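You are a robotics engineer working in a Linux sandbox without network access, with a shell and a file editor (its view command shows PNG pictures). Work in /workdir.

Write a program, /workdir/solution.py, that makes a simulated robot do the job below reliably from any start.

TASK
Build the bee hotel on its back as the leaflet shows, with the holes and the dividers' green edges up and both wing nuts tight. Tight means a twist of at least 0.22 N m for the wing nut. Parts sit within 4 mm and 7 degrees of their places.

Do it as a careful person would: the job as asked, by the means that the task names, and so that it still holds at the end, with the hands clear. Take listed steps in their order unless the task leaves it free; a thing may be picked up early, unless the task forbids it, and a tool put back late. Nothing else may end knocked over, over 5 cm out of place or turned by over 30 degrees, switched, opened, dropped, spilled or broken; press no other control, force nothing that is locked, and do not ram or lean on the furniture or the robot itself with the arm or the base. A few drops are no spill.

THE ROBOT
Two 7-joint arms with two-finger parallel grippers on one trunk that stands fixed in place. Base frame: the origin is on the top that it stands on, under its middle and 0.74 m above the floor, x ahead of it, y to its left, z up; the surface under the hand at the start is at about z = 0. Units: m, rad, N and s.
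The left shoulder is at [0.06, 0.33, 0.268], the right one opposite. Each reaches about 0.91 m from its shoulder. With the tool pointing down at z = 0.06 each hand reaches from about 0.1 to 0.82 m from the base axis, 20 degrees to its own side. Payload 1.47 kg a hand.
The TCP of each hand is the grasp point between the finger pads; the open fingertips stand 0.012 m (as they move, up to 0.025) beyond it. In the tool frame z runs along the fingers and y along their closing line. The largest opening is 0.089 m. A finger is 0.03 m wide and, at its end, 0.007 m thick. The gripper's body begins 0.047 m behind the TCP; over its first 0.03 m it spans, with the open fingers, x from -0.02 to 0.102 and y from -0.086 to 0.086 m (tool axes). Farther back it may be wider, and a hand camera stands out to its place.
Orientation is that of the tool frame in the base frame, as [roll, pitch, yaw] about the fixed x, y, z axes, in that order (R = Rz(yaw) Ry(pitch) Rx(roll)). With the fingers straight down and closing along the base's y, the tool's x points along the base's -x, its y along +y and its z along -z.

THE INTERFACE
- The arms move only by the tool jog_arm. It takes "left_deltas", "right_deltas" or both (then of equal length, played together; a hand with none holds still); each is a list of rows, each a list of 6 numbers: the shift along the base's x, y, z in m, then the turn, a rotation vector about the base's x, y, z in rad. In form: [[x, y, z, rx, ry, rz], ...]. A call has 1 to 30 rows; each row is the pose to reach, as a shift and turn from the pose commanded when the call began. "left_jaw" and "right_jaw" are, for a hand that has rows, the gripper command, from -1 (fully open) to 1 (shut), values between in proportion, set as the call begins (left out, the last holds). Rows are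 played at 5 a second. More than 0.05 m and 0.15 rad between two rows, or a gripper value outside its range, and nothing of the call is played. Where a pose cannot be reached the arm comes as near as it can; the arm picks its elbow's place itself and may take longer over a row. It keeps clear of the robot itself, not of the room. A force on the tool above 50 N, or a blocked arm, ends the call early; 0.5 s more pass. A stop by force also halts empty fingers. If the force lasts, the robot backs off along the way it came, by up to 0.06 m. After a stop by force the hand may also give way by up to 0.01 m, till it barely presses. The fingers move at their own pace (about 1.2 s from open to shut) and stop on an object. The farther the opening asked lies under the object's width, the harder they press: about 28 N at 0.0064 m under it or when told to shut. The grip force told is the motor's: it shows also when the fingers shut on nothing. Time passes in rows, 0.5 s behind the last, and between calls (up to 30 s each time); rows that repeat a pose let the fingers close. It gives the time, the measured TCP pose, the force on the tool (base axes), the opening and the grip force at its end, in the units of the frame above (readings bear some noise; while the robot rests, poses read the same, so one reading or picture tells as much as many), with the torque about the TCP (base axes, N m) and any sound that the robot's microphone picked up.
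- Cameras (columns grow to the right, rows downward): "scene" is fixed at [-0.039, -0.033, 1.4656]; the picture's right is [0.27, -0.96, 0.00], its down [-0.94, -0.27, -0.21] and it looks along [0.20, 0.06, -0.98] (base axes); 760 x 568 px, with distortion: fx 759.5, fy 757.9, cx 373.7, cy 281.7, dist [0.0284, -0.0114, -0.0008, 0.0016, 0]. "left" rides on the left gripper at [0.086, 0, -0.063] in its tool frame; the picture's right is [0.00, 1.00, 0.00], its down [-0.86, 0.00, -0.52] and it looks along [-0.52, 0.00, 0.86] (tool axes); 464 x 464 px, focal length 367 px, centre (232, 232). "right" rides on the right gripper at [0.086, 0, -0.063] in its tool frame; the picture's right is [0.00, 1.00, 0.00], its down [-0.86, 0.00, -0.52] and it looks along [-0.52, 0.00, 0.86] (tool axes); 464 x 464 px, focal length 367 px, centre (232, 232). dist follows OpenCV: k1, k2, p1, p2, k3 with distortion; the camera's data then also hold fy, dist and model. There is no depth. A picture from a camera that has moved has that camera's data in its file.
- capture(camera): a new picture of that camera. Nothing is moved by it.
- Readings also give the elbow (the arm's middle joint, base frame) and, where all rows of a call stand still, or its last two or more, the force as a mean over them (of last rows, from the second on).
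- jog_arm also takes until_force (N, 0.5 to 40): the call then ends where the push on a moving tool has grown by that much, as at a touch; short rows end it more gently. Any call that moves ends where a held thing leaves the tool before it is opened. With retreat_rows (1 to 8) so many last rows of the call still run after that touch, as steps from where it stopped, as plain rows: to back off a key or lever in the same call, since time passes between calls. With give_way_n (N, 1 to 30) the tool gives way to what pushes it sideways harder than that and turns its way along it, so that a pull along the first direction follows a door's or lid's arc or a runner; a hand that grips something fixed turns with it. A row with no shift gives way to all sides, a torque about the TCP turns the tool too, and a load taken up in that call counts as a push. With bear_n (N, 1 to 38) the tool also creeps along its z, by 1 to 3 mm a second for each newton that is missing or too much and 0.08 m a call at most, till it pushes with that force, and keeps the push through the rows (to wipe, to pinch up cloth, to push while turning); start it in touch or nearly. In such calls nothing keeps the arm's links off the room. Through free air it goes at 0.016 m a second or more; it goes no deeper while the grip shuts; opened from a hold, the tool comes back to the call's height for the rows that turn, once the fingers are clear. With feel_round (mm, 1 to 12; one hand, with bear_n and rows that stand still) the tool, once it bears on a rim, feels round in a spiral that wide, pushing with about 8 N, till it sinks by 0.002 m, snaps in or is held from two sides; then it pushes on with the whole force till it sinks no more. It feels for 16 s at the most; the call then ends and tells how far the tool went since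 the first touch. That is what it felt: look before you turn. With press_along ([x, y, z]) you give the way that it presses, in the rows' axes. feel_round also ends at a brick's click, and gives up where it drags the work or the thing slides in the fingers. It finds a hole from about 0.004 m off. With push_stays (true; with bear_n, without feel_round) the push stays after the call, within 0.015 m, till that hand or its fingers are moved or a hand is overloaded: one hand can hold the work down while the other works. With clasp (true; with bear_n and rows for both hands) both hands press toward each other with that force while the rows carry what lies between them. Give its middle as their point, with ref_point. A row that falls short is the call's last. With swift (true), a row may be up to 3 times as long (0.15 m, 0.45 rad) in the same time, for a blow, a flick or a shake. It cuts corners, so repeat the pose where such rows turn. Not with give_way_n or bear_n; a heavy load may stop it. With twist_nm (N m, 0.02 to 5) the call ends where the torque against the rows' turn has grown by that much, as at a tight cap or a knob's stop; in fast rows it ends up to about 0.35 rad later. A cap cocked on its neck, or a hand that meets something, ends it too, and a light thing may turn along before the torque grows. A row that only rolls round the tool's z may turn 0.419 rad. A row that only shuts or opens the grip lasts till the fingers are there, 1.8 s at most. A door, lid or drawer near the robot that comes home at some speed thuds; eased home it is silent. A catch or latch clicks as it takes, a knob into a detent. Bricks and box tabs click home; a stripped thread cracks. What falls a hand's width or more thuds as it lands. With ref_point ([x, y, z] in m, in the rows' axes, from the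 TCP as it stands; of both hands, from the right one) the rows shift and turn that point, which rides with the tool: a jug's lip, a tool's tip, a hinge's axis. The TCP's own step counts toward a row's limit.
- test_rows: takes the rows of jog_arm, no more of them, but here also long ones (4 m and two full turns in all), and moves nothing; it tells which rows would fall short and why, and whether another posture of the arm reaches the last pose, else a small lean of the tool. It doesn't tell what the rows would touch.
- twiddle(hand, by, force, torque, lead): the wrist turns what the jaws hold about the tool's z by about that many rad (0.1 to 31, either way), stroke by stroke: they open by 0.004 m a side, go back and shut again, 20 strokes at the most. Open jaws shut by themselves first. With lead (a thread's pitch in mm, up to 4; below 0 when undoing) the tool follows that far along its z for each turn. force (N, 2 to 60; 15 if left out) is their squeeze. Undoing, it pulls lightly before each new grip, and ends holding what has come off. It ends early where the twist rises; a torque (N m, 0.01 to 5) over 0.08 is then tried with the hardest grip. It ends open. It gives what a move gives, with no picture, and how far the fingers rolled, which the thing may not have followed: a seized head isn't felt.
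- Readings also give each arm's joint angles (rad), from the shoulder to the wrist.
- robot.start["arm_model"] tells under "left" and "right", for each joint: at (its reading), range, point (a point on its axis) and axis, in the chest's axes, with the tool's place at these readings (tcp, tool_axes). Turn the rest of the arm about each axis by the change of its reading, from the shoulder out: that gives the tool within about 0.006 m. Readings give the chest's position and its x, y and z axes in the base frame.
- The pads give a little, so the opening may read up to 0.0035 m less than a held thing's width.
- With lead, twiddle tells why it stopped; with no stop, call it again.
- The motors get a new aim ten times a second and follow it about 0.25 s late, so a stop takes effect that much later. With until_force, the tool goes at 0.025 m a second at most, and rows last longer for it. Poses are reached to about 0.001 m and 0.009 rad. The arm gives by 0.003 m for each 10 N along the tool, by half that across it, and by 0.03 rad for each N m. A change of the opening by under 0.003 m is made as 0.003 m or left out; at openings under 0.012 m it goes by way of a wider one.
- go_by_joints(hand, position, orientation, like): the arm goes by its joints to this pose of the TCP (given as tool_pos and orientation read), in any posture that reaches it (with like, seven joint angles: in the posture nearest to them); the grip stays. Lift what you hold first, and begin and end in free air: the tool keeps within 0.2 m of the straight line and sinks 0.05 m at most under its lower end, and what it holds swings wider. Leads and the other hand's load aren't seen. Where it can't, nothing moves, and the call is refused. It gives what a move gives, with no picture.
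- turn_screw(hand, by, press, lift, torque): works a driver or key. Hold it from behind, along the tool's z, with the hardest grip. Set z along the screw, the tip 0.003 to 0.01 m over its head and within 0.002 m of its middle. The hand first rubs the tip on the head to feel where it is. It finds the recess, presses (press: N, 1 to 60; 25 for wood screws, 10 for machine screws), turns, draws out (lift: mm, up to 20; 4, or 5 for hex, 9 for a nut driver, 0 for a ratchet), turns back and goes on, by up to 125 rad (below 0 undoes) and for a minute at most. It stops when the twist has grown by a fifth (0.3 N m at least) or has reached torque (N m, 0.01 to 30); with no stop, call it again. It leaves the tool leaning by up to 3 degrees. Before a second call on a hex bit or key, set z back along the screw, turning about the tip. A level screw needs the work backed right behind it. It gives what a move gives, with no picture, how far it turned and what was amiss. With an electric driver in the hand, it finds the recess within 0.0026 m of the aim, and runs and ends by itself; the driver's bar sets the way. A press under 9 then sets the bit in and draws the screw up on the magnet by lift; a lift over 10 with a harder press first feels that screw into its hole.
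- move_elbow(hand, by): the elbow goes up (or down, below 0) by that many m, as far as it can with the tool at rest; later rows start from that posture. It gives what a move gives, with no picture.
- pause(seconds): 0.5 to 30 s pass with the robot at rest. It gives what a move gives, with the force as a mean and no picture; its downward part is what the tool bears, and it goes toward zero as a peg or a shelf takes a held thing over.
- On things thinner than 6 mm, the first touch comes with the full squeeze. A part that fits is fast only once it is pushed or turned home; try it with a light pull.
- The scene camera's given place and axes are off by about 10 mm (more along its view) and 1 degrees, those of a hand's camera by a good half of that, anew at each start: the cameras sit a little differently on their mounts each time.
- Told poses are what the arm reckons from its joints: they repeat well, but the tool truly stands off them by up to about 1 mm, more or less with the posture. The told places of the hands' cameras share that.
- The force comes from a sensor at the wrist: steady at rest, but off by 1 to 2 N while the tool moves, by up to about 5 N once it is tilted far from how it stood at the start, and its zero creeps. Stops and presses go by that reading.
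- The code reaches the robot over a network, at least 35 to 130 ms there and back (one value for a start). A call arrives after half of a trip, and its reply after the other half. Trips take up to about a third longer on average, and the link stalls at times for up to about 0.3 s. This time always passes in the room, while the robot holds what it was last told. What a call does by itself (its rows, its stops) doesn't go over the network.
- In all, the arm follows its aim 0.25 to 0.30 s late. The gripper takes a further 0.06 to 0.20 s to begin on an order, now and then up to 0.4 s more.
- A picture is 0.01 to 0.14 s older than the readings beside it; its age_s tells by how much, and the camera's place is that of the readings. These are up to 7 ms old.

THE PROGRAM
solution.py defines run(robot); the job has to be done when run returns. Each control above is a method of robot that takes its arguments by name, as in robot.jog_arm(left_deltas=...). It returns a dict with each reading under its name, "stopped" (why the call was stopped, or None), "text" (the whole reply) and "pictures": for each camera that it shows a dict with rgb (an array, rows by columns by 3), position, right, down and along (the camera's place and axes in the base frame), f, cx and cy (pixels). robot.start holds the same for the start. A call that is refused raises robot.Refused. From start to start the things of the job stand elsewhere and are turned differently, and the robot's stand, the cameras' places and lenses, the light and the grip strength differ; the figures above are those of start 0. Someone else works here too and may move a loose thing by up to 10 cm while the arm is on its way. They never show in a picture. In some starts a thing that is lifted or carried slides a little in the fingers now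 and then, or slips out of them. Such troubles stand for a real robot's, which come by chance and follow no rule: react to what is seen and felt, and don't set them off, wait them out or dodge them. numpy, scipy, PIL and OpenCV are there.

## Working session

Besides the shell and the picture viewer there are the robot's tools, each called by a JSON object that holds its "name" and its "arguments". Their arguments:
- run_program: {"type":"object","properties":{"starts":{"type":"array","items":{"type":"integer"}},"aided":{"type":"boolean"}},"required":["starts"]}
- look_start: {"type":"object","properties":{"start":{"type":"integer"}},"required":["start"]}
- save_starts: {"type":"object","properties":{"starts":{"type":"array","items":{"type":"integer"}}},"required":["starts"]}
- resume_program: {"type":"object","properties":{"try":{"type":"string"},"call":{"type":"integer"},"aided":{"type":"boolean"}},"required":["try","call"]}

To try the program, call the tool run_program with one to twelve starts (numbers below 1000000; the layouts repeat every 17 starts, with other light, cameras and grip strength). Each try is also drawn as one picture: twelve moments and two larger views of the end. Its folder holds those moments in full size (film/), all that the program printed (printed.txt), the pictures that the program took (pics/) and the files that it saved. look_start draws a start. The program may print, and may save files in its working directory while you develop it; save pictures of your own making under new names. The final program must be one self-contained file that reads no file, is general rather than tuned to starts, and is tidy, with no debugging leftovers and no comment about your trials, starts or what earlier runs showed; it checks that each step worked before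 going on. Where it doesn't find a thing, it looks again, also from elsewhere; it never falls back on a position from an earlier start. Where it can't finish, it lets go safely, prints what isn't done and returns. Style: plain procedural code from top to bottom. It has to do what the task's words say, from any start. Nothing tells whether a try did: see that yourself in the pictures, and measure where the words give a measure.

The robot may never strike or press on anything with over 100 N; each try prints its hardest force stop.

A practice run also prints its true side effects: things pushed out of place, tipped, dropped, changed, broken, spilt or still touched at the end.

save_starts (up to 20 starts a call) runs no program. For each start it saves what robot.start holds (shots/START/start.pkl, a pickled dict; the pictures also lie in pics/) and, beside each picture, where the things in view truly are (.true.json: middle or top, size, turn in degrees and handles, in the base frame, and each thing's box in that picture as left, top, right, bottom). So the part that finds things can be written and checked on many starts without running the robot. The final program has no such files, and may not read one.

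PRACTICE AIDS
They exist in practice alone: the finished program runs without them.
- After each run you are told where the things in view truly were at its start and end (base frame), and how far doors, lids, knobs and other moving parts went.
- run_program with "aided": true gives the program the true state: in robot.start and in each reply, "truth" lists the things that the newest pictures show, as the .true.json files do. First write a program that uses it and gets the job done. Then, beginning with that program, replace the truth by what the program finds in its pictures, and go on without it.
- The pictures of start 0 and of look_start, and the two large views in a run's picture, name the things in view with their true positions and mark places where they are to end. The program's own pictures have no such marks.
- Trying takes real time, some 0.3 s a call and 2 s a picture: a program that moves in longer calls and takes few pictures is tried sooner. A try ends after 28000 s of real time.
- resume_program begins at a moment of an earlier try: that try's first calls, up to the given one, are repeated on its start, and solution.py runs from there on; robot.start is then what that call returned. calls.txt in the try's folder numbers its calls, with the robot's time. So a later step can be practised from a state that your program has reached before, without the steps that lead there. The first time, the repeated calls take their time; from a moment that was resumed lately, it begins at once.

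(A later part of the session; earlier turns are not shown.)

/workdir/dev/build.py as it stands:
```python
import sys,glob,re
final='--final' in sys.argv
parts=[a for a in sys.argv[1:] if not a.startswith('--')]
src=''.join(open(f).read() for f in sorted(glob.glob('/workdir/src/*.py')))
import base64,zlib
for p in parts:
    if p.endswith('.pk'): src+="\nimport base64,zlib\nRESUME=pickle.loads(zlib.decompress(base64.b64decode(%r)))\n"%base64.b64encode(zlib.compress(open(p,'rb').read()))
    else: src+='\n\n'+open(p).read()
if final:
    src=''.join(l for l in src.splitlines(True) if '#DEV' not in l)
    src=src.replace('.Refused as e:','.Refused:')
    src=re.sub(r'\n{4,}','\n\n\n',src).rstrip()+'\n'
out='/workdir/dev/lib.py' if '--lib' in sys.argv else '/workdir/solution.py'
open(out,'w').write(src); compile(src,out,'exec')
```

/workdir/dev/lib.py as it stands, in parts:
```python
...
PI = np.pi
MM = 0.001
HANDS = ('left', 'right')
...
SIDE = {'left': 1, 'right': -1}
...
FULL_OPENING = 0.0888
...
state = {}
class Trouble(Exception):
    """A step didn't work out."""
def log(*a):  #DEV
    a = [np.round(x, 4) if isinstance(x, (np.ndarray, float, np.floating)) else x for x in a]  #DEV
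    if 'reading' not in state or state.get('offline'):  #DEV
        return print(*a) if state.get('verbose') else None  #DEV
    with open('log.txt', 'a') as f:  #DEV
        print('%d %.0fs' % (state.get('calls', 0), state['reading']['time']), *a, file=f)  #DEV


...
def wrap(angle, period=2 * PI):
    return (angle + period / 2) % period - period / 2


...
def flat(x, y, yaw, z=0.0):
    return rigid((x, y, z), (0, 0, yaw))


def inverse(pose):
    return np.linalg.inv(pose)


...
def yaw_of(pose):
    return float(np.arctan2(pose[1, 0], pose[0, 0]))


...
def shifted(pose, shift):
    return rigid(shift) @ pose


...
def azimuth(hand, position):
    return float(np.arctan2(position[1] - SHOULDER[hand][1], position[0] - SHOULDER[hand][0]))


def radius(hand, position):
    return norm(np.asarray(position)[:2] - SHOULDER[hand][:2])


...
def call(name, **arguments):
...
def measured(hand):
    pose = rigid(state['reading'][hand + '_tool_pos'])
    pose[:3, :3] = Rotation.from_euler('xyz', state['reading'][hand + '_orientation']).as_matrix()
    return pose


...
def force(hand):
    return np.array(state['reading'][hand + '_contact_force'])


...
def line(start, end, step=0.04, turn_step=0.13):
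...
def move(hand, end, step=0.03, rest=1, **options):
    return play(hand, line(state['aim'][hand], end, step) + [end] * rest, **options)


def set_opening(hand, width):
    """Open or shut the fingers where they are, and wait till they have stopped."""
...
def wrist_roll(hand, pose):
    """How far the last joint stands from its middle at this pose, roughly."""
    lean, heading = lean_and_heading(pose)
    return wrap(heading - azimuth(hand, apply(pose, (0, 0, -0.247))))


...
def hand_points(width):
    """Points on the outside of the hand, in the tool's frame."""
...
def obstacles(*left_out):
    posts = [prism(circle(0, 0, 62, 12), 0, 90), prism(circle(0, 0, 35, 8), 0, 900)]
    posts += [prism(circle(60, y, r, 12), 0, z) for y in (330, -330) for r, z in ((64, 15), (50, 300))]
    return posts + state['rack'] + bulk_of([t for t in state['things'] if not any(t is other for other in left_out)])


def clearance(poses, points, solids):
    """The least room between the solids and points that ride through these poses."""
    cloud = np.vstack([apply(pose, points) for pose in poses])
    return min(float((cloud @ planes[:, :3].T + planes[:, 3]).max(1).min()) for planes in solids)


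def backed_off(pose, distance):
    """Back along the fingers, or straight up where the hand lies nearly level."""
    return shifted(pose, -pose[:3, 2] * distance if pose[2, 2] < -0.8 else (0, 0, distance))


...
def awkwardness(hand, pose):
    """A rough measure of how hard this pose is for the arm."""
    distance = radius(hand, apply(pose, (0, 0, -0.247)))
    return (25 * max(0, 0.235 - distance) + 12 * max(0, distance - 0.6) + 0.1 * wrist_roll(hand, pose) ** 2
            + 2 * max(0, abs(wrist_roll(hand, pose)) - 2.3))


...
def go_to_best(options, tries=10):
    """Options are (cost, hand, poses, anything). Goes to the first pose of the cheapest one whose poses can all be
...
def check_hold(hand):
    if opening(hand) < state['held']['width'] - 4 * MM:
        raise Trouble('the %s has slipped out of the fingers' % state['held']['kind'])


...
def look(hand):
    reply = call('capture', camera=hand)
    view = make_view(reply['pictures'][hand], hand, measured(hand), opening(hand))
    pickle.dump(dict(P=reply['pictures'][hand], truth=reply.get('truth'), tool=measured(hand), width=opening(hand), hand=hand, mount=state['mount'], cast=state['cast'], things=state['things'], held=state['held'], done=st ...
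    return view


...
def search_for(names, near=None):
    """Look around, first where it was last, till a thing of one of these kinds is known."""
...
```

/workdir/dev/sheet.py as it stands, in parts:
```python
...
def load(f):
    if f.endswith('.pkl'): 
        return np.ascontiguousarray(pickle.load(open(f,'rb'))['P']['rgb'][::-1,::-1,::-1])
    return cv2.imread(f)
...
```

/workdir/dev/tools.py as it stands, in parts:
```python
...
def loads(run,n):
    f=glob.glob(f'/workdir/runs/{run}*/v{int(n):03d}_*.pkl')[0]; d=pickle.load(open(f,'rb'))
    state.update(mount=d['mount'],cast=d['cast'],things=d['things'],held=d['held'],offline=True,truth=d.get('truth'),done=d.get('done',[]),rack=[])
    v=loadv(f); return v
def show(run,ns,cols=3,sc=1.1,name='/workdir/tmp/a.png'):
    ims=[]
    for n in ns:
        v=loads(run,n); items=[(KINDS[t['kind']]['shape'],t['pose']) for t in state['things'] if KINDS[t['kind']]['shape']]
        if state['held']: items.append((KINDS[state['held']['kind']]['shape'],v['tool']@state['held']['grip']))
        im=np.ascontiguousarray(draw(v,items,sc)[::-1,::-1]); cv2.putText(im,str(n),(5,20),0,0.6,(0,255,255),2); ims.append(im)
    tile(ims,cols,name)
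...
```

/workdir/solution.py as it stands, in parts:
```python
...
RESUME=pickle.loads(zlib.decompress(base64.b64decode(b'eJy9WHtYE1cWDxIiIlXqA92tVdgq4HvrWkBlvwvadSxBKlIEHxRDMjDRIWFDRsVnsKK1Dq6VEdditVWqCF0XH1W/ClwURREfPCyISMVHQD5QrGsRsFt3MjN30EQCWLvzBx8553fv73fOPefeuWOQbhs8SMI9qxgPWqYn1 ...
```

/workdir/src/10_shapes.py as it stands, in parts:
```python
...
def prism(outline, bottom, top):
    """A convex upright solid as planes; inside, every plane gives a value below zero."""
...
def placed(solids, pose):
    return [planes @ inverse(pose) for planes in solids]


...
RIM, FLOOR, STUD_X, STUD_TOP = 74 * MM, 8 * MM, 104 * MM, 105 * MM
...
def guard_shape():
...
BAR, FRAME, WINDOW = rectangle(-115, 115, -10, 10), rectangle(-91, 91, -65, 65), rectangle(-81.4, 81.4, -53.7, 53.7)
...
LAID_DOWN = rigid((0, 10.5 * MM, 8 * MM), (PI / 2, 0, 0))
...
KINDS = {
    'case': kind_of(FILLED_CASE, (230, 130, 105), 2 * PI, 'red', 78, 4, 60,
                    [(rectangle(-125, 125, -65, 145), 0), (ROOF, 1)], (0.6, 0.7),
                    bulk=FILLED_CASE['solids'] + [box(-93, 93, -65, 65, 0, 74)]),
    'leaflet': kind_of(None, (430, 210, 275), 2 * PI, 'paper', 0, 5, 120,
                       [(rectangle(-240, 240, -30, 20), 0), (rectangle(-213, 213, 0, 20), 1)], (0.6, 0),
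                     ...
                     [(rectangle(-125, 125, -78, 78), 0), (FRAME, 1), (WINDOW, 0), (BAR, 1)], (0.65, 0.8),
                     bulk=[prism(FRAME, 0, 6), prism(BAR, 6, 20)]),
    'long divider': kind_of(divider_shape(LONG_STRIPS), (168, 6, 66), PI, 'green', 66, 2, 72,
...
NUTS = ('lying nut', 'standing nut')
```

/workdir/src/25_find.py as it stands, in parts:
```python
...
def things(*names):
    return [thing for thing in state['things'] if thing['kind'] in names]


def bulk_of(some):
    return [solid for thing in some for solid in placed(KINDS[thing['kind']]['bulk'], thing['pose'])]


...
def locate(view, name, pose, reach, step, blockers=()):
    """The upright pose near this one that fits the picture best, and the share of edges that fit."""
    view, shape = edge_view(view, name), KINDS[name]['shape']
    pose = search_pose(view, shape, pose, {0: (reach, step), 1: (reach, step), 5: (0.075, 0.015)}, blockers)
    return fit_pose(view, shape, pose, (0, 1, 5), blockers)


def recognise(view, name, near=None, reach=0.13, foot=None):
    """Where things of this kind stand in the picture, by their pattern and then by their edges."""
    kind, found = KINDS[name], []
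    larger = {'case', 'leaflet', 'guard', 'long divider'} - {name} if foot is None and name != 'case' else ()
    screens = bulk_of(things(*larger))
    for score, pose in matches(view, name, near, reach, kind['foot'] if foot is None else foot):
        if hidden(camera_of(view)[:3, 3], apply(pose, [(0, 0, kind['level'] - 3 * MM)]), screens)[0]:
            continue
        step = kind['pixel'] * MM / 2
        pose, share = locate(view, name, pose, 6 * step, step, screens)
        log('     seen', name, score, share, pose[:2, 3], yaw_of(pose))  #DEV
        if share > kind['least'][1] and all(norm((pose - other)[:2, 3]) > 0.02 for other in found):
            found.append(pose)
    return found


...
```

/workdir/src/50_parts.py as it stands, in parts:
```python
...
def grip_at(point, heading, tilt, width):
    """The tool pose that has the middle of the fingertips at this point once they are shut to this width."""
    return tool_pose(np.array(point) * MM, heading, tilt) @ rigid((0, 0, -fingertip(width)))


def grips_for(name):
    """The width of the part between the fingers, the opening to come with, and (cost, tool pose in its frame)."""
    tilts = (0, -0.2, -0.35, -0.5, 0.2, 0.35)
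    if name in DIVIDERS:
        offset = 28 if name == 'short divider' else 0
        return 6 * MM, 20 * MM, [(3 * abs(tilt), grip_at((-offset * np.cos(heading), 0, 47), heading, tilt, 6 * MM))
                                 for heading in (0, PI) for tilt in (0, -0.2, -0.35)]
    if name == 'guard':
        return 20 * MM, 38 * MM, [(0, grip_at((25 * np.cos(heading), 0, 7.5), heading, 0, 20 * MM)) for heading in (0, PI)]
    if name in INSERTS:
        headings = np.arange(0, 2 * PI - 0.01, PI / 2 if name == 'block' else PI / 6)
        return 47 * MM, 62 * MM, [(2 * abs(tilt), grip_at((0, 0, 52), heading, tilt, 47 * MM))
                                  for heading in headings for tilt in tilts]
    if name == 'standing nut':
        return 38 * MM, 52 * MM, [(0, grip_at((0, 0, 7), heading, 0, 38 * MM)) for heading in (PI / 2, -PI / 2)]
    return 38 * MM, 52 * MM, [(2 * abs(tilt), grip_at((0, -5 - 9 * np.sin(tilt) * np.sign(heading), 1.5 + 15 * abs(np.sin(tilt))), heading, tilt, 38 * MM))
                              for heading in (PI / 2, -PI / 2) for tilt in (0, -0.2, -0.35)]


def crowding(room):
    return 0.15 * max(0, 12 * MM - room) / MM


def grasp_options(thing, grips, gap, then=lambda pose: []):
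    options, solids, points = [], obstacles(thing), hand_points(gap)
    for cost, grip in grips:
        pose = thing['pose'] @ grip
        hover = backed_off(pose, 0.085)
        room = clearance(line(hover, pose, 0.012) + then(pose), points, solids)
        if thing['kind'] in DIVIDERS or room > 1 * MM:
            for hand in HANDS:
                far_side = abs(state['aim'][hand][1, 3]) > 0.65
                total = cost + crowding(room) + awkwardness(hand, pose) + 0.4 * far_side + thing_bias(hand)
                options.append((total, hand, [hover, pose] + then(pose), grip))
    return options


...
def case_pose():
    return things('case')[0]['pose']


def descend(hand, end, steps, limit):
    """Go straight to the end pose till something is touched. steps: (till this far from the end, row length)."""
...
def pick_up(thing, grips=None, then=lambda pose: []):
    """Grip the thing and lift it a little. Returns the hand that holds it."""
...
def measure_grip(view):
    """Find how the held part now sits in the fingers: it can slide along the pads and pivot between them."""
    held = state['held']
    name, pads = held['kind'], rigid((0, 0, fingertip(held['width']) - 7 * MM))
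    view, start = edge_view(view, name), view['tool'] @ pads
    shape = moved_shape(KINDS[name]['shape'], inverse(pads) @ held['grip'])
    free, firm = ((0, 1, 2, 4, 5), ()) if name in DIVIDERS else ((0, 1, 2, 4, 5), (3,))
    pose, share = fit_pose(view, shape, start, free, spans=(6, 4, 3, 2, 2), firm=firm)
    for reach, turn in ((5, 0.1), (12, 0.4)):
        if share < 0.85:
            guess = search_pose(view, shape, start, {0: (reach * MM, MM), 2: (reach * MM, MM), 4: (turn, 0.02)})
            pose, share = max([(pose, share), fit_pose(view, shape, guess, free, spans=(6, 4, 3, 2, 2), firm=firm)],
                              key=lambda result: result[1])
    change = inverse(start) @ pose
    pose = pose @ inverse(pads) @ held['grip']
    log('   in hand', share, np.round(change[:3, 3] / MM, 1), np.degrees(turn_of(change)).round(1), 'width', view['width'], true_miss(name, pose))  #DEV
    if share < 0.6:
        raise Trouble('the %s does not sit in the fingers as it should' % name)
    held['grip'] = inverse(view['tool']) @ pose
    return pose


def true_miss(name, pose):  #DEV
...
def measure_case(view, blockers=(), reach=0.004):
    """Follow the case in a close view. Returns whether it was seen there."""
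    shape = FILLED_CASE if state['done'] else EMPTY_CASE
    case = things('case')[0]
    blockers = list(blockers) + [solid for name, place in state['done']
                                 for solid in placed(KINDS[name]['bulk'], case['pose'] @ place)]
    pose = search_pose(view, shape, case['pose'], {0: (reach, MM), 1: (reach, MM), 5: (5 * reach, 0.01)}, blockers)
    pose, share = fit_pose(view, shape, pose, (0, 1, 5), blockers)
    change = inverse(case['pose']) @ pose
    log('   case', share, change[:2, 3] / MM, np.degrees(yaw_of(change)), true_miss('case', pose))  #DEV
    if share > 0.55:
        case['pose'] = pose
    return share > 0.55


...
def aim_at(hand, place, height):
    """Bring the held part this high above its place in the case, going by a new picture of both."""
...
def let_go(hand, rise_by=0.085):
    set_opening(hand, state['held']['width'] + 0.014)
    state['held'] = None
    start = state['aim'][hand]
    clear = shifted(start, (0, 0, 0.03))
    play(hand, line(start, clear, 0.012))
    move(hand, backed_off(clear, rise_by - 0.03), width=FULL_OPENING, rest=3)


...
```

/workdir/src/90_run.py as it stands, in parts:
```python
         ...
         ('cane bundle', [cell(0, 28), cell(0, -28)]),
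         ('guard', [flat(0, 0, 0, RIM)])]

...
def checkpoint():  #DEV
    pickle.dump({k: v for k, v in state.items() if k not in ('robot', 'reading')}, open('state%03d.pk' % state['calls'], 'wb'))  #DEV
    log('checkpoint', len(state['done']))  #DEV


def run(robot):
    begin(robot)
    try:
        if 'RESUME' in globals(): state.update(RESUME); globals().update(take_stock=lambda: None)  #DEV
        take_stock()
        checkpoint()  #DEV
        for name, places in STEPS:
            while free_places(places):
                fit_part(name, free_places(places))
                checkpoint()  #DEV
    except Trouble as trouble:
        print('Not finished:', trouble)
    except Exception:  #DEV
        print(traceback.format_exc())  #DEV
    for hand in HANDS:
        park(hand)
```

```bash
cd /workdir; grep -v 'seen' runs/009_start0/log.txt | cut -c1-130 | awk 'NR>=42 && NR<=118' | grep -v checkpoint | grep -v '   case' | head -70; ls runs/009_start0/*.pk;  python3 dev/build.py --lib; python3 dev/tools.py 009 3 1.1 276 283 285 123 $(grep -n 'in hand' runs/009_start0/log.txt | sed -n '8p;16p' | cut -d: -f2 | cut -d' ' -f1)
```

```text
135 194s    stop: stopped in row 11 (left hand): the force on the tool changed by as much as was asked; the commanded pose now l
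135 194s TROUBLE the fingers met something on their way to the block
139 199s pick block left cost 0.0055 at [0.2035 0.1201] lean 0.0
140 199s TROUBLE the block is not where it was
145 204s pick block left cost 0.0001 at [0.2491 0.1526] lean 0.0
150 210s    at grip 0.5754 [ 0.2905 -0.6077] -0.0006
152 213s    width 0.0473 force [-0.1  0.   0.6]
155 218s put block cost 0.0435 [ 0.056 -0.028]
156 218s    in hand 0.8069 [ 0.7 -0.   0.2] [-0.  -0.1 -0. ] width 0.0473 TRUE [ 0.1 -0.1  0.1] yaw 0.1 tilt 0
158 220s    in hand 0.8194 [-0.1 -0.   0. ] [ 0.1 -0.3  0. ] width 0.0473 TRUE [-0.8 -1.   0.9] yaw 0.0 tilt 0
160 226s    down: short by 0.4142 force [ 0.6 -0.3  0.4]
164 230s    sits block 0.9887 [1.1231 0.5541] -0.9912 TRUE [0.3 0.1 0.5] yaw 0.0 tilt 0
166 233s pick block left cost 0.4071 at [ 0.5131 -0.1154] lean 0.2
171 239s    at grip 0.6413 [ 0.0065 -0.2528] -0.0004
173 242s    width 0.0473 force [-0.1 -0.4  0.4]
176 248s put block cost 0.5947 [-0.056  0.028]
177 248s    in hand 0.816 [ 0.6  0.1 -0.1] [ 0.   0.  -0.3] width 0.0473 TRUE [-0.4 -0.2  0.3] yaw -0.4 tilt 0
179 249s    in hand 0.9025 [ 0.1 -0.   0. ] [ 0.   0.3 -0.1] width 0.0473 TRUE [-0.7 -0.4  0. ] yaw -0.0 tilt 0
181 256s    down: short by 0.4832 force [-1.3 -0.2  2.5]
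185 260s    sits block 1.0 [-0.2617 -0.3745] -0.6377 TRUE [0.  0.2 0.5] yaw -0.2 tilt 0
187 263s pick log left cost 0.2105 at [ 0.3635 -0.2076] lean 0.0
192 269s    at grip 1.0 [0.385 0.213] 0.0001
194 272s    width 0.0468 force [0.1 0.1 0.3]
197 278s put log cost 0.1632 [0.056 0.028]
198 278s    in hand 0.9783 [ 0.9  0.1 -0.2] [ 0.1 -0.2  0. ] width 0.0468 TRUE [-0.7 -0.6  0.6] yaw 0.0 tilt 0
200 279s    in hand 0.9816 [ 0.  0. -0.] [0. 0. 0.] width 0.0468 TRUE [-0.3 -1.   0.4] yaw -0.0 tilt 0
202 286s    down: short by 0.5579 force [ 0.4 -0.5  0.6]
206 290s    sits log 1.0 [-0.2283 -0.3604] -6.0802 TRUE [-1.1 -0.   0.5] yaw 0.1 tilt 0
208 293s pick log left cost 0.4024 at [ 0.2535 -0.2833] lean 0.2
213 299s    at grip 1.0 [ 0.3013 -0.2482] 0.0009
215 302s    width 0.0468 force [-0.3 -0.3  0.5]
218 307s put log cost 0.0948 [-0.056 -0.028]
219 307s    in hand 1.0 [0.1 0.  0.4] [-0.  -0.2  0.5] width 0.0468 TRUE [ 0.1 -0.6  0.6] yaw -0.5 tilt 0
221 309s    in hand 1.0 [-0. -0.  0.] [-0.  -0.1 -0. ] width 0.0468 TRUE [-0.5 -0.5 -0. ] yaw 0.0 tilt 0
223 315s    down: short by 0.3528 force [-0.5 -0.1  0.5]
227 319s    sits log 1.0 [0.9046 0.4311] -7.0172 TRUE [0.2 0.2 0.5] yaw 0.2 tilt 0
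229 323s pick cane bundle left cost 0.0003 at [ 0.2731 -0.1949] lean 0.0
234 329s    at grip 1.0 [0.3469 0.0911] -0.0001
236 332s    width 0.0468 force [-0.1  0.1  0.4]
239 336s put cane bundle cost 0.005 [ 0.    -0.028]
240 336s    in hand 1.0 [0.6 0.  0.5] [0.1 0.  0.4] width 0.0468 TRUE [-0.8  0.2  0.1] yaw -0.3 tilt 0
242 338s    in hand 1.0 [ 0. -0. -0.] [0. 0. 0.] width 0.0468 TRUE [-0.3 -0.1  0.6] yaw 0.2 tilt 0
244 344s    down: short by 0.3903 force [0.2 0.1 2. ]
248 348s    sits cane bundle 1.0 [0.683  0.3715] -6.0527 TRUE [-0.6 -0.1  0.5] yaw 0.1 tilt 0
250 351s pick cane bundle left cost 0.0005 at [ 0.1471 -0.1307] lean 0.0
255 357s    at grip 1.0 [ 0.3977 -0.2266] -0.0012
257 360s    width 0.0468 force [-0.1 -0.1  0.3]
260 365s put cane bundle cost 0.0043 [0.    0.028]
261 365s    in hand 1.0 [0.1 0.  0.3] [ 0.   0.  -0.2] width 0.0468 TRUE [-0.7 -0.5  0.6] yaw -0.2 tilt 0
263 366s    in hand 1.0 [ 0. -0. -0.] [0. 0. 0.] width 0.0468 TRUE [-1.3 -0.   0.5] yaw -0.2 tilt 0
265 373s    down: short by 0.5593 force [ 0.4 -0.2  1. ]
269 377s    sits cane bundle 1.0 [0.7144 0.5053] 6.0161 TRUE [-0.8  0.2  0.5] yaw 0.1 tilt 0
271 381s pick guard left cost 0.1895 at [0.451  0.4323] lean 0.0
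runs/009_start0/state060.pk
runs/009_start0/state083.pk
runs/009_start0/state104.pk
runs/009_start0/state129.pk
runs/009_start0/state164.pk
runs/009_start0/state185.pk
runs/009_start0/state206.pk
runs/009_start0/state227.pk
runs/009_start0/state248.pk
runs/009_start0/state269.pk
```

View /workdir/tmp/a.png

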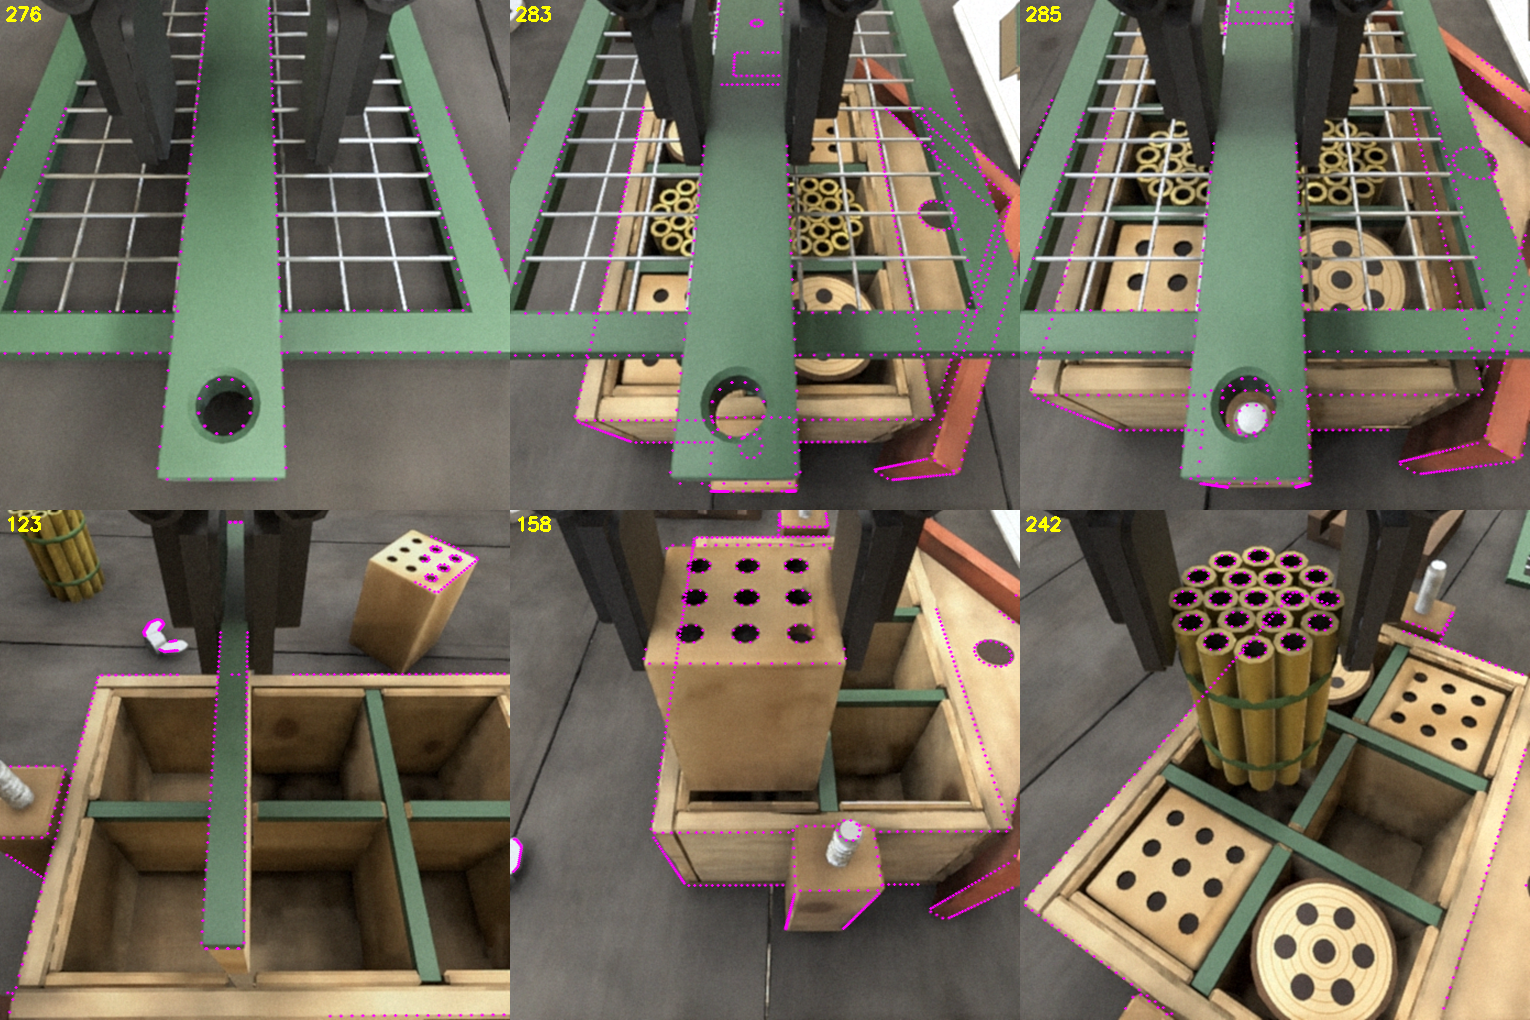

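```bash
cd /workdir; cat > tmp/o.py <<'E'
import sys; sys.path.insert(0,'/workdir/dev')
from tools import *
for n in (129,132,140,146,188,192,198,200,206,209,227):
    v=loads('009',n); print(n,v['tool'][:3,3].round(3),[(t['name'][-5:],t['centre'],t['yaw'],t['tilt']) for t in v['truth'] if ('block' if n<150 else 'log') in t['name']])
show('009',[132,140,200,206],4,0.8)
E
python3 tmp/o.py; sed -n 131,140p runs/009_start0/calls.txt | cut -c1-200; grep -A3 '^132 ' runs/009_start0/log.txt | head
```

```text
129 [0.35  0.021 0.164] [('block', [0.203, 0.121, 0.033], 138.0, 0), ('block', [0.512, -0.115, 0.033], -31.0, 0)]
132 [0.204 0.12  0.16 ] [('block', [0.203, 0.121, 0.033], 138.0, 0), ('block', [0.512, -0.115, 0.033], -31.0, 0)]
140 [0.203 0.121 0.16 ] [('block', [0.249, 0.153, 0.033], 139.0, 0), ('block', [0.512, -0.115, 0.033], -31.0, 0)]
146 [0.249 0.153 0.16 ] [('block', [0.249, 0.153, 0.033], 139.0, 0), ('block', [0.512, -0.115, 0.033], -31.0, 0)]
188 [ 0.362 -0.207  0.16 ] [('d log', [0.254, -0.283, 0.033], -4.0, 0), ('d log', [0.364, -0.208, 0.033], -82.0, 0)]
192 [ 0.363 -0.207  0.075] [('d log', [0.254, -0.283, 0.033], -4.0, 0), ('d log', [0.364, -0.208, 0.033], -82.0, 0)]
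198 [ 0.406 -0.004  0.189] [('d log', [0.254, -0.283, 0.033], -4.0, 0), ('d log', [0.405, -0.005, 0.147], -147.0, 0)]
200 [ 0.408 -0.003  0.154] [('d log', [0.254, -0.283, 0.033], -4.0, 0), ('d log', [0.407, -0.005, 0.112], -147.0, 0)]
206 [ 0.409 -0.003  0.184] [('d log', [0.254, -0.283, 0.033], -4.0, 0), ('d log', [0.406, -0.004, 0.041], -153.0, 0)]
209 [ 0.243 -0.264  0.158] [('d log', [0.254, -0.283, 0.033], -4.0, 0), ('d log', [0.406, -0.004, 0.041], -153.0, 0)]
227 [0.344 0.12  0.186] [('d log', [0.346, 0.104, 0.041], -34.0, 0), ('d log', [0.406, -0.004, 0.041], -153.0, 0)]
131 188.6 s jog_arm
132 188.7 s capture
133 190.3 s jog_arm
134 191.2 s jog_arm
135 194.0 s jog_arm
136 195.2 s jog_arm
137 197.1 s jog_arm
138 197.4 s test_rows
139 198.8 s jog_arm
140 198.9 s capture
132 189s      seen block 0.8746 0.9924 [0.2035 0.1201] 0.834
135 194s    stop: stopped in row 11 (left hand): the force on the tool changed by as much as was asked; the commanded pose now l
135 194s TROUBLE the fingers met something on their way to the block
139 199s pick block left cost 0.0055 at [0.2035 0.1201] lean 0.0
```

View /workdir/tmp/a.png

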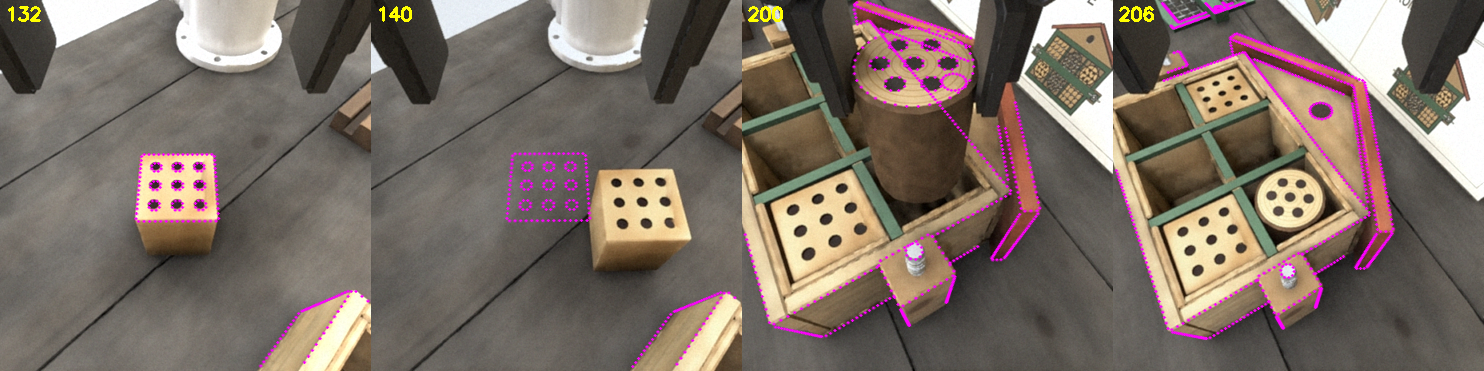

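```bash
cd /workdir; python3 - <<'E'
s=open('src/50_parts.py').read()
s=s.replace('''    pose = thing['pose'] @ grip
    move(hand, backed_off(pose, 0.045), width=gap, rest=2)
    set_opening(hand, gap)
    if descend(hand, pose, [(0, 0.004)], 6):
        raise Trouble('the fingers met something on their way to the %s' % name)
    now, share = locate(look(hand), name, thing['pose'], 2.5 * MM, 0.5 * MM)
    log('   at grip', share, (inverse(thing['pose']) @ now)[:2, 3] / MM, yaw_of(inverse(thing['pose']) @ now))  #DEV
    if share < 0.45:
        raise Trouble('the %s is not between the fingers' % name)
''','''    for distance in (0.032, 0):
        pose = backed_off(thing['pose'] @ grip, distance)
        if distance:
            move(hand, pose, step=0.015, width=gap, rest=2)
            set_opening(hand, gap)
        elif descend(hand, pose, [(0, 0.003)], 5):
            raise Trouble('the fingers met something on their way to the %s' % name)
        now, share = locate(look(hand), name, thing['pose'], 3 * MM, 0.6 * MM)
        log('   near', distance, share, (inverse(thing['pose']) @ now)[:2, 3] / MM, yaw_of(inverse(thing['pose']) @ now), true_miss(name, now))  #DEV
        if share < 0.45:
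            raise Trouble('the %s is not between the fingers' % name)
        thing['pose'] = now
''')
s=s.replace('''    if share < 0.6:
        raise Trouble('the %s does not sit''','''    if share < 0.5:
        raise Trouble('the %s does not sit''')
s=s.replace('''    if share > 0.55:
        case['pose'] = pose
    return share > 0.55''','''    if share > 0.5:
        case['pose'] = pose
    return share > 0.5''')
s=s.replace('''    set_opening(hand, state['held']['width'] + 0.014)
    state['held'] = None''','''    set_opening(hand, state['held']['width'] + 0.004)
    set_opening(hand, state['held']['width'] + 0.014)
    state['held'] = None''')
open('src/50_parts.py','w').write(s)
s=open('src/10_shapes.py').read()
s=s.replace("bulk=[prism(FRAME, 0, 6), prism(BAR, 6, 20)]),","bulk=guard_shape()['solids'] + [prism(BAR, 5, 20)]),")
open('src/10_shapes.py','w').write(s)
s=open('src/25_find.py').read()
s=s.replace("    screens = bulk_of(things(*larger))\n","    screens = bulk_of(things(*larger))\n")
open('src/25_find.py','w').write(s)
E
cat > src/60_nuts.py <<'E'
# ---------------------------------------------------------------- the wing nuts

LOW_GRIP = grip_at((0, 3.4, 15), PI / 2, 1.2, 38 * MM)


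def righting(pose):
    """From the low grip on a lying nut: lift it, tip it upright, and set it on its base."""
    upright = pose @ inverse(LOW_GRIP) @ inverse(LAID_DOWN) @ LOW_GRIP
    return [shifted(pose, (0, 0, 0.05)), shifted(upright, (0, 0, 0.05)), upright]


def righting_cost(hand, nut_pose, solids):
    """How hard it is to stand a nut up where it lies: the hand has to come low and across the arm's direction."""
    pose = nut_pose @ LOW_GRIP
    across = abs(wrap(yaw_of(nut_pose) + PI / 2 - azimuth(hand, pose[:3, 3])))
    if not (1.0 < across < 2.1 and 0.28 < radius(hand, pose[:3, 3]) < 0.56 and pose[1, 3] * SIDE[hand] > 0.05):
        return np.inf
    stations = [backed_off(pose, 0.085), pose] + righting(pose)
    room = clearance([p for a, b in zip(stations, stations[1:]) for p in line(a, b)], hand_points(FULL_OPENING), solids)
    return abs(across - 1.6) + 5 * abs(radius(hand, pose[:3, 3]) - 0.4) + crowding(room - 0.03) if room > 0.015 else np.inf


def set_down(hand, pose, name):
    """Lower the held thing to this pose on the table, let go, and list it again."""
    end = pose @ inverse(state['held']['grip'])
    move(hand, shifted(end, (0, 0, 0.008)), step=0.015)
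    descend(hand, shifted(end, (0, 0, -0.5 * MM)), [(0, MM)], 3)
    log('   set down', (measured(hand) - end)[:3, 3] / MM, force(hand))  #DEV
    check_hold(hand)
    state['things'].append({'kind': name, 'pose': pose})
    let_go(hand)


def lay_out_nut(nut):
    """Carry a lying nut to a free spot where it can be stood up."""
    hand = pick_up(nut)
    options, solids = [], obstacles()
    for x in (0.3, 0.36, 0.42, 0.48, 0.54):
        for y in (0.12, 0.2, 0.28, 0.36, 0.44, 0.5, -0.12, -0.2, -0.28, -0.36, -0.44, -0.5):
            worker = 'left' if y > 0 else 'right'
            for turn in (0, PI):
                spot = flat(x, y, azimuth(worker, (x, y)) + turn)
                pose = spot @ inverse(state['held']['grip'])
                cost = righting_cost(worker, spot, solids) + awkwardness(hand, pose) + 0.5 * (worker != hand)
                if np.isfinite(cost):
                    options.append((cost, hand, [backed_off(pose, 0.06), pose], spot))
    option = go_to_best(options)
    if option is None:
        raise Trouble('there is no free spot to stand a wing nut up')
    log('lay out at', option[3][:2, 3], yaw_of(option[3]), 'cost', option[0])  #DEV
    measure_grip(look(hand))
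    set_down(hand, option[3], 'lying nut')


def stand_nut_up(nut):
    hand = pick_up(nut, [(0, LOW_GRIP)], righting)
    measure_grip(look(hand))
    held = state['held']
    held.update(kind='standing nut', grip=held['grip'] @ LAID_DOWN)
    move(hand, shifted(nut['pose'] @ inverse(held['grip']), (0, 0, 0.05)))
    set_down(hand, nut['pose'], 'standing nut')


def screw_on(nut, stud):
    hand = pick_up(nut)
    options = []
    for turn in np.arange(12) * PI / 6:
        pose = case_pose() @ stud @ flat(0, 0, turn) @ inverse(state['held']['grip'])
        options.append((awkwardness(hand, pose), hand, [shifted(pose, (0, 0, 0.045)), pose], stud @ flat(0, 0, turn)))
    option = go_to_best(options)
    if not aim_at(hand, option[3], 4 * MM):
        raise Trouble('the case is not where it was')
    checkpoint()  #DEV
    raise Trouble('stop here')


def fit_nut(stud):
    last = None
    for _ in range(10):
        if not things(*NUTS):
            search_for(NUTS, last)
        nut = (things('standing nut') + things('lying nut')[::-1])[0]
        last = nut['pose'][:3, 3]
        if nut['kind'] == 'standing nut':
            screw_on(nut, stud)
        elif min(righting_cost(hand, nut['pose'], obstacles(nut)) for hand in HANDS) < np.inf:
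            stand_nut_up(nut)
        else:
            lay_out_nut(nut)
        checkpoint()  #DEV


E
python3 - <<'E'
s=open('/workdir/src/90_run.py').read()
s=s.replace('''    except Trouble as trouble:
        print('Not finished:', trouble)
''','''        for x in (STUD_X, -STUD_X):
            fit_nut(flat(x, 0, 0, STUD_TOP))
    except Trouble as trouble:
        print('Not finished:', trouble)
        return  #DEV
''')
open('/workdir/src/90_run.py','w').write(s)
E
python3 dev/build.py runs/009_start0/state248.pk
```

```text
(no output)
```

{"name": "resume_program", "arguments": {"try": "009_start0", "call": 248, "aided": true}}

```text
start 0: the program ran to its end; ended at 444 s after 70 calls; force stops 0; side effects: none; picture: runs/010_start0/film.png
truly, at the start (base frame, m): hotel case middle [0.408, 0.051, 0.053], turned -87.0 degrees; long divider middle [0.318, 0.35, 0.039], turned -90.0 degrees; short divider middle [0.242, 0.35, 0.039], turned -90.0 degrees; short divider middle [0.28, 0.35, 0.039], turned -90.0 degrees; drilled block middle [0.203, 0.121, 0.033], turned 138.0 degrees; drilled block middle [0.512, -0.115, 0.033], turned -31.0 degrees; drilled log middle [0.254, -0.283, 0.033], turned -4.0 degrees; drilled log middle [0.364, -0.208, 0.033], turned -82.0 degrees; cane bundle middle [0.272, -0.195, 0.033], turned 85.0 degrees; cane bundle middle [0.147, -0.131, 0.033], turned -136.0 degrees; mesh guard middle [0.45, 0.432, 0.01], turned 97.0 degrees; wing nut middle [0.217, -0.047, 0.008], turned -136.0 degrees; wing nut middle [0.312, -0.359, 0.008], turned 93.0 degrees
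truly, at the end (base frame, m): hotel case middle [0.407, 0.051, 0.053], turned -87.0 degrees; long divider middle [0.376, 0.05, 0.041], turned 93.0 degrees; short divider middle [0.377, 0.022, 0.041], turned 3.0 degrees; short divider middle [0.374, 0.078, 0.041], turned 3.0 degrees; drilled block middle [0.352, -0.008, 0.041], turned 92.0 degrees; drilled block middle [0.401, 0.108, 0.041], turned -88.0 degrees; drilled log middle [0.346, 0.104, 0.041], turned -34.0 degrees; drilled log middle [0.406, -0.004, 0.041], turned -153.0 degrees; cane bundle middle [0.348, 0.048, 0.041], turned 87.0 degrees; cane bundle middle [0.404, 0.052, 0.041], turned -81.0 degrees; mesh guard middle [0.376, 0.049, 0.086], turned -87.0 degrees; wing nut middle [0.423, 0.502, 0.008], turned -155.0 degrees; wing nut middle [0.312, -0.359, 0.008], turned 93.0 degrees; leaflet middle [0.659, 0.16, 0.133], turned -88.0 degrees
Not finished: the lying nut is not where it was
```

```bash
cd /workdir; cut -c1-170 runs/010_start0/log.txt | tail -n +12; python3 dev/build.py --lib; python3 dev/tools.py 010 4 0.8 $(ls runs/010_start0/v*pkl | tail -8 | sed 's/.*\/v//;s/_.*//')
```

```text
266 373s    down: short by 0.5461 force [-0.8  0.3  2.1]
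271 378s    case 0.7832 [-0.0675  0.014 ] -0.0182 TRUE [-0.5 -0.9  0.5] yaw 0.1 tilt 0
271 378s    sits cane bundle 1.0 [-0.1289  0.3266] 6.5349 TRUE [-0.8  0.1  0.5] yaw -0.5 tilt 0
271 378s checkpoint 9
273 382s pick guard left cost 0.1895 at [0.451  0.4323] lean 0.0
274 382s      seen guard 0.8452 0.8142 [0.4497 0.4326] 1.6939
277 386s    near 0.032 0.7677 [ 0.079  -0.0894] 0.0012 TRUE [ 0.2 -0.7 -0. ] yaw -0.1 tilt 0
279 389s    near 0 0.5195 [ 0.0383 -0.0196] 0.0006 TRUE [ 0.2 -0.8 -0. ] yaw -0.2 tilt 0
281 391s    width 0.0199 force [ 0.2 -0.2  0.3]
285 400s put guard cost 0.057 [0. 0.]
286 400s    in hand 0.6208 [-0.4  0.3 -0.2] [-0.2 -0.6 -0.2] width 0.0199 TRUE [-0.2 -0.3 -0.1] yaw -0.3 tilt 0
286 400s    case 0.7236 [ 0.1906 -0.1327] -0.0169 TRUE [-0.4 -0.7  0.5] yaw 0.1 tilt 0
288 402s    in hand 0.6438 [-0.1 -0.2  0.1] [-0.2  0.2  0.1] width 0.0199 TRUE [-0.6 -0.5  0.4] yaw 0.3 tilt 0
288 402s    case 0.6323 [-0.2782  0.2468] -0.0776 TRUE [-0.6 -1.   0.5] yaw 0.2 tilt 0
290 408s    stop: stopped in row 19 (left hand): the force on the tool changed by as much as was asked; the commanded pose now l
290 408s    down: short by 1.8323 force [-0.4 -0.1  2.1]
295 413s    case 0.7855 [ 0.1937 -0.2156] 0.0896 TRUE [-0.4 -0.8  0.5] yaw 0.1 tilt 0
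295 413s    sits guard 0.5798 [ 0.1558 -0.0456] -0.2573 TRUE [-0.4 -1.1  2. ] yaw 0.3 tilt 0
295 413s checkpoint 10
297 416s pick lying nut left cost 0.0139 at [ 0.2178 -0.0475] lean 0.0
298 416s      seen lying nut 0.9306 1.0 [ 0.2176 -0.0468] -2.3765
298 416s      seen standing nut 0.726 0.3148 [ 0.22   -0.0496] 0.8456
301 418s    near 0.032 1.0 [0.131  0.1151] 0.0024 TRUE [-0.6 -0.   0. ] yaw 0.0 tilt 90
303 422s    near 0 1.0 [-0.3299  0.0808] -0.0018 TRUE [-0.9 -0.2  0. ] yaw 0.1 tilt 90
305 424s    width 0.0377 force [ 0.  -0.2  0.2]
308 431s lay out at [0.42 0.5 ] -2.7004 cost 1.8238
309 431s    in hand 1.0 [-0.2  0.2 -0.1] [ 0.  -0.1 -0.2] width 0.0377 TRUE [ 0.8 -0.1  0.7] yaw 0.3 tilt 90
311 436s    set down [-0.0156  0.1729 -0.2622] [-0.1 -0.2  0. ]
315 441s checkpoint 10
317 444s pick lying nut left cost 0.4539 at [0.42 0.5 ] lean 1.2
318 444s      seen lying nut 0.8115 0.6054 [0.422  0.5009] -2.7293
318 444s      seen standing nut 0.6154 0.2971 [0.411  0.4987] 3.0155
```

View /workdir/tmp/a.png

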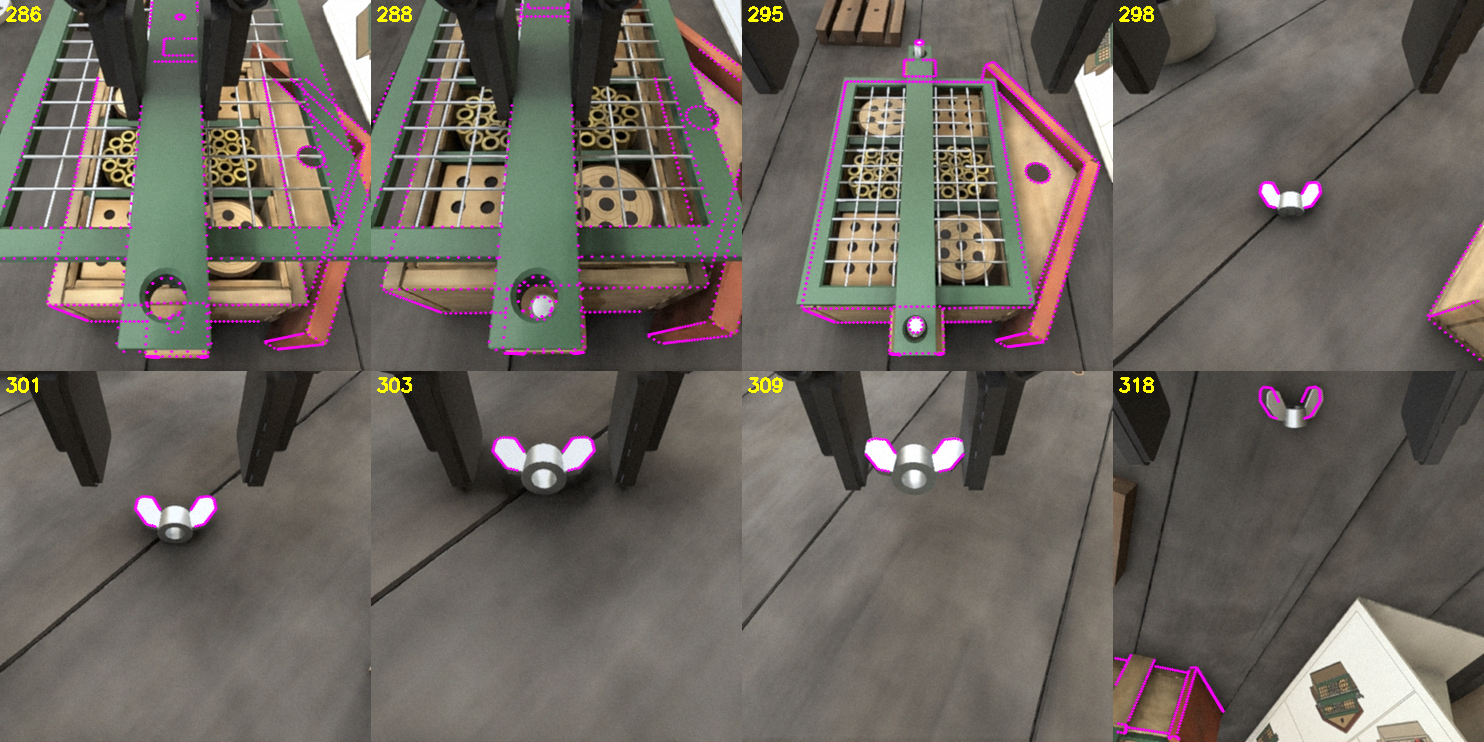

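```bash
cd /workdir; python3 - <<'E'
import pickle,numpy as np
d=pickle.load(open('shots/0/start.pkl','rb'))
m=d['arm_model']['right']
print(m.keys() if isinstance(m,dict) else type(m))
print(str(m)[:1500])
E
grep -h "test:" runs/00[5-9]*/log.txt runs/010*/log.txt | sed 's/.*(row [0-9]*: //' | cut -c1-60 | sed 's/[0-9.]\+/N/g' | sort | uniq -c | sort -rn | head; ls runs/010_start0/*.pk
```

```text
dict_keys(['at', 'range', 'point', 'axis', 'slides', 'tcp', 'tool_axes'])
{'at': [1.09415, -0.6833, -0.61889, 2.19248, -0.37525, 1.53711, -2.53928], 'range': [[-3.05433, 3.05433], [-2.02458, 2.05949], [-3.05433, 3.05433], [-0.05236, 3.15905], [-3.05433, 3.05433], [-1.65806, 3.10669], [-3.05433, 3.05433]], 'point': [[0.06, -0.33, 0.0], [0.06, -0.33, 0.0], [-0.0249, -0.4944, 0.2272], [0.0174, -0.4789, 0.2542], [0.3175, -0.3069, 0.3148], [0.3175, -0.3069, 0.3148], [0.3801, -0.2638, 0.2178]], 'axis': [[0.0, 0.0, 1.0], [-0.8885, 0.4588, 0.0], [-0.2897, -0.561, 0.7755], [-0.5173, 0.7735, 0.3663], [0.8233, 0.5666, -0.0336], [-0.5669, 0.8238, 0.0], [0.0001, 0.0, -1.0]], 'slides': [False, False, False, False, False, False, False], 'tcp': [0.3801, -0.2638, 0.068], 'tool_axes': [[-1.0, -0.0004, -0.0001], [-0.0004, 1.0, 0.0], [0.0001, 0.0, -1.0]]}
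      3 the arm would meet the robot's body; short by N m and N
      2 the arm would meet the other arm; short by N m and N
runs/010_start0/state248.pk
runs/010_start0/state271.pk
runs/010_start0/state295.pk
runs/010_start0/state315.pk
```

```bash
cd /workdir; python3 - <<'E'
s=open('src/50_parts.py').read()
i=s.index("    return 38 * MM, 52 * MM, [(2 * abs(tilt), grip_at((0, -5"); j=s.index("def crowding")
s=s[:i]+'''    return 38 * MM, 52 * MM, [(6 * abs(tilt) + 4 * abs(skew), grip_at((0, -10, 0.8 + 15 * abs(tilt)), skew - PI / 2, tilt, 38 * MM))
                              for skew in (0, 0.17, -0.17) for tilt in (0, -0.15, 0.15)]


'''+s[j:]
open('src/50_parts.py','w').write(s)
s=open('src/90_run.py').read()
s=s.replace("flat(0, 0, 0, RIM)])]","flat(0, 0, 0, 76 * MM)])]")
s=s.replace("if 'RESUME' in globals(): state.update(RESUME);","if 'RESUME' in globals(): state.update(RESUME); state['done'] = [(n, flat(0, 0, 0, .076) if n == 'guard' else p) for n, p in state['done']];")
open('src/90_run.py','w').write(s)
E
cat > src/60_nuts.py <<'E'
# ---------------------------------------------------------------- the wing nuts

def stud_options(hand, stud):
    """Each way round in which the hand can hold the nut upright on the stud."""
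    held, options = state['held'], []
    solids = obstacles() + placed(KINDS['guard']['bulk'], case_pose() @ flat(0, 0, 0, 76 * MM))
    points = hand_points(held['width'] + 0.014)
    for turn in np.arange(24) * PI / 12:
        place = stud @ flat(0, 0, turn)
        pose = case_pose() @ place @ inverse(held['grip'])
        room = clearance([shifted(pose, (0, 0, -3 * MM))], points, solids)
        level = -pose[2, 2] < 0.8
        cost = crowding(room) + awkwardness(hand, pose) + level * abs(abs(wrist_roll(hand, pose)) - 1.2)
        if level:
            cost += 0.5 * (1 + np.dot(pose[:3, 2], (case_pose() @ stud - case_pose())[:3, 3]) / STUD_X)
        if room > 1 * MM:
            options.append((cost, hand, [shifted(pose, (0, 0, 0.045)), pose], place))
    return options


def set_on_stud(nut, stud):
    hand = pick_up(nut)
    measure_grip(look(hand))
    held = state['held']
    if held['kind'] == 'lying nut':
        held.update(kind='standing nut', grip=held['grip'] @ LAID_DOWN)
    option = go_to_best(stud_options(hand, stud))
    log('stud option', option[0], state['reading'][hand + '_joint angles'])  #DEV
    if not aim_at(hand, option[3], 4 * MM):
        raise Trouble('the case is not where it was')
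    checkpoint()  #DEV
    start = state['aim'][hand]
    descend(hand, shifted(start, (0, 0, -0.012)), [(0, 0.5 * MM)], 3)
    log('   on stud', (measured(hand) - start)[:3, 3] / MM, force(hand))  #DEV
    measure_grip(look(hand))
    checkpoint()  #DEV
    set_opening(hand, 0.05)
    look(hand)
    log([t for t in state['truth'] if 'nut' in t['name']])
    call('pause', seconds=3)
    look(hand)
    log([t for t in state['truth'] if 'nut' in t['name']])
    raise Trouble('stop here')


def fit_nut(stud):
    set_on_stud(things('lying nut')[0], stud)


E
python3 dev/build.py runs/010_start0/state295.pk
```

```text
(no output)
```

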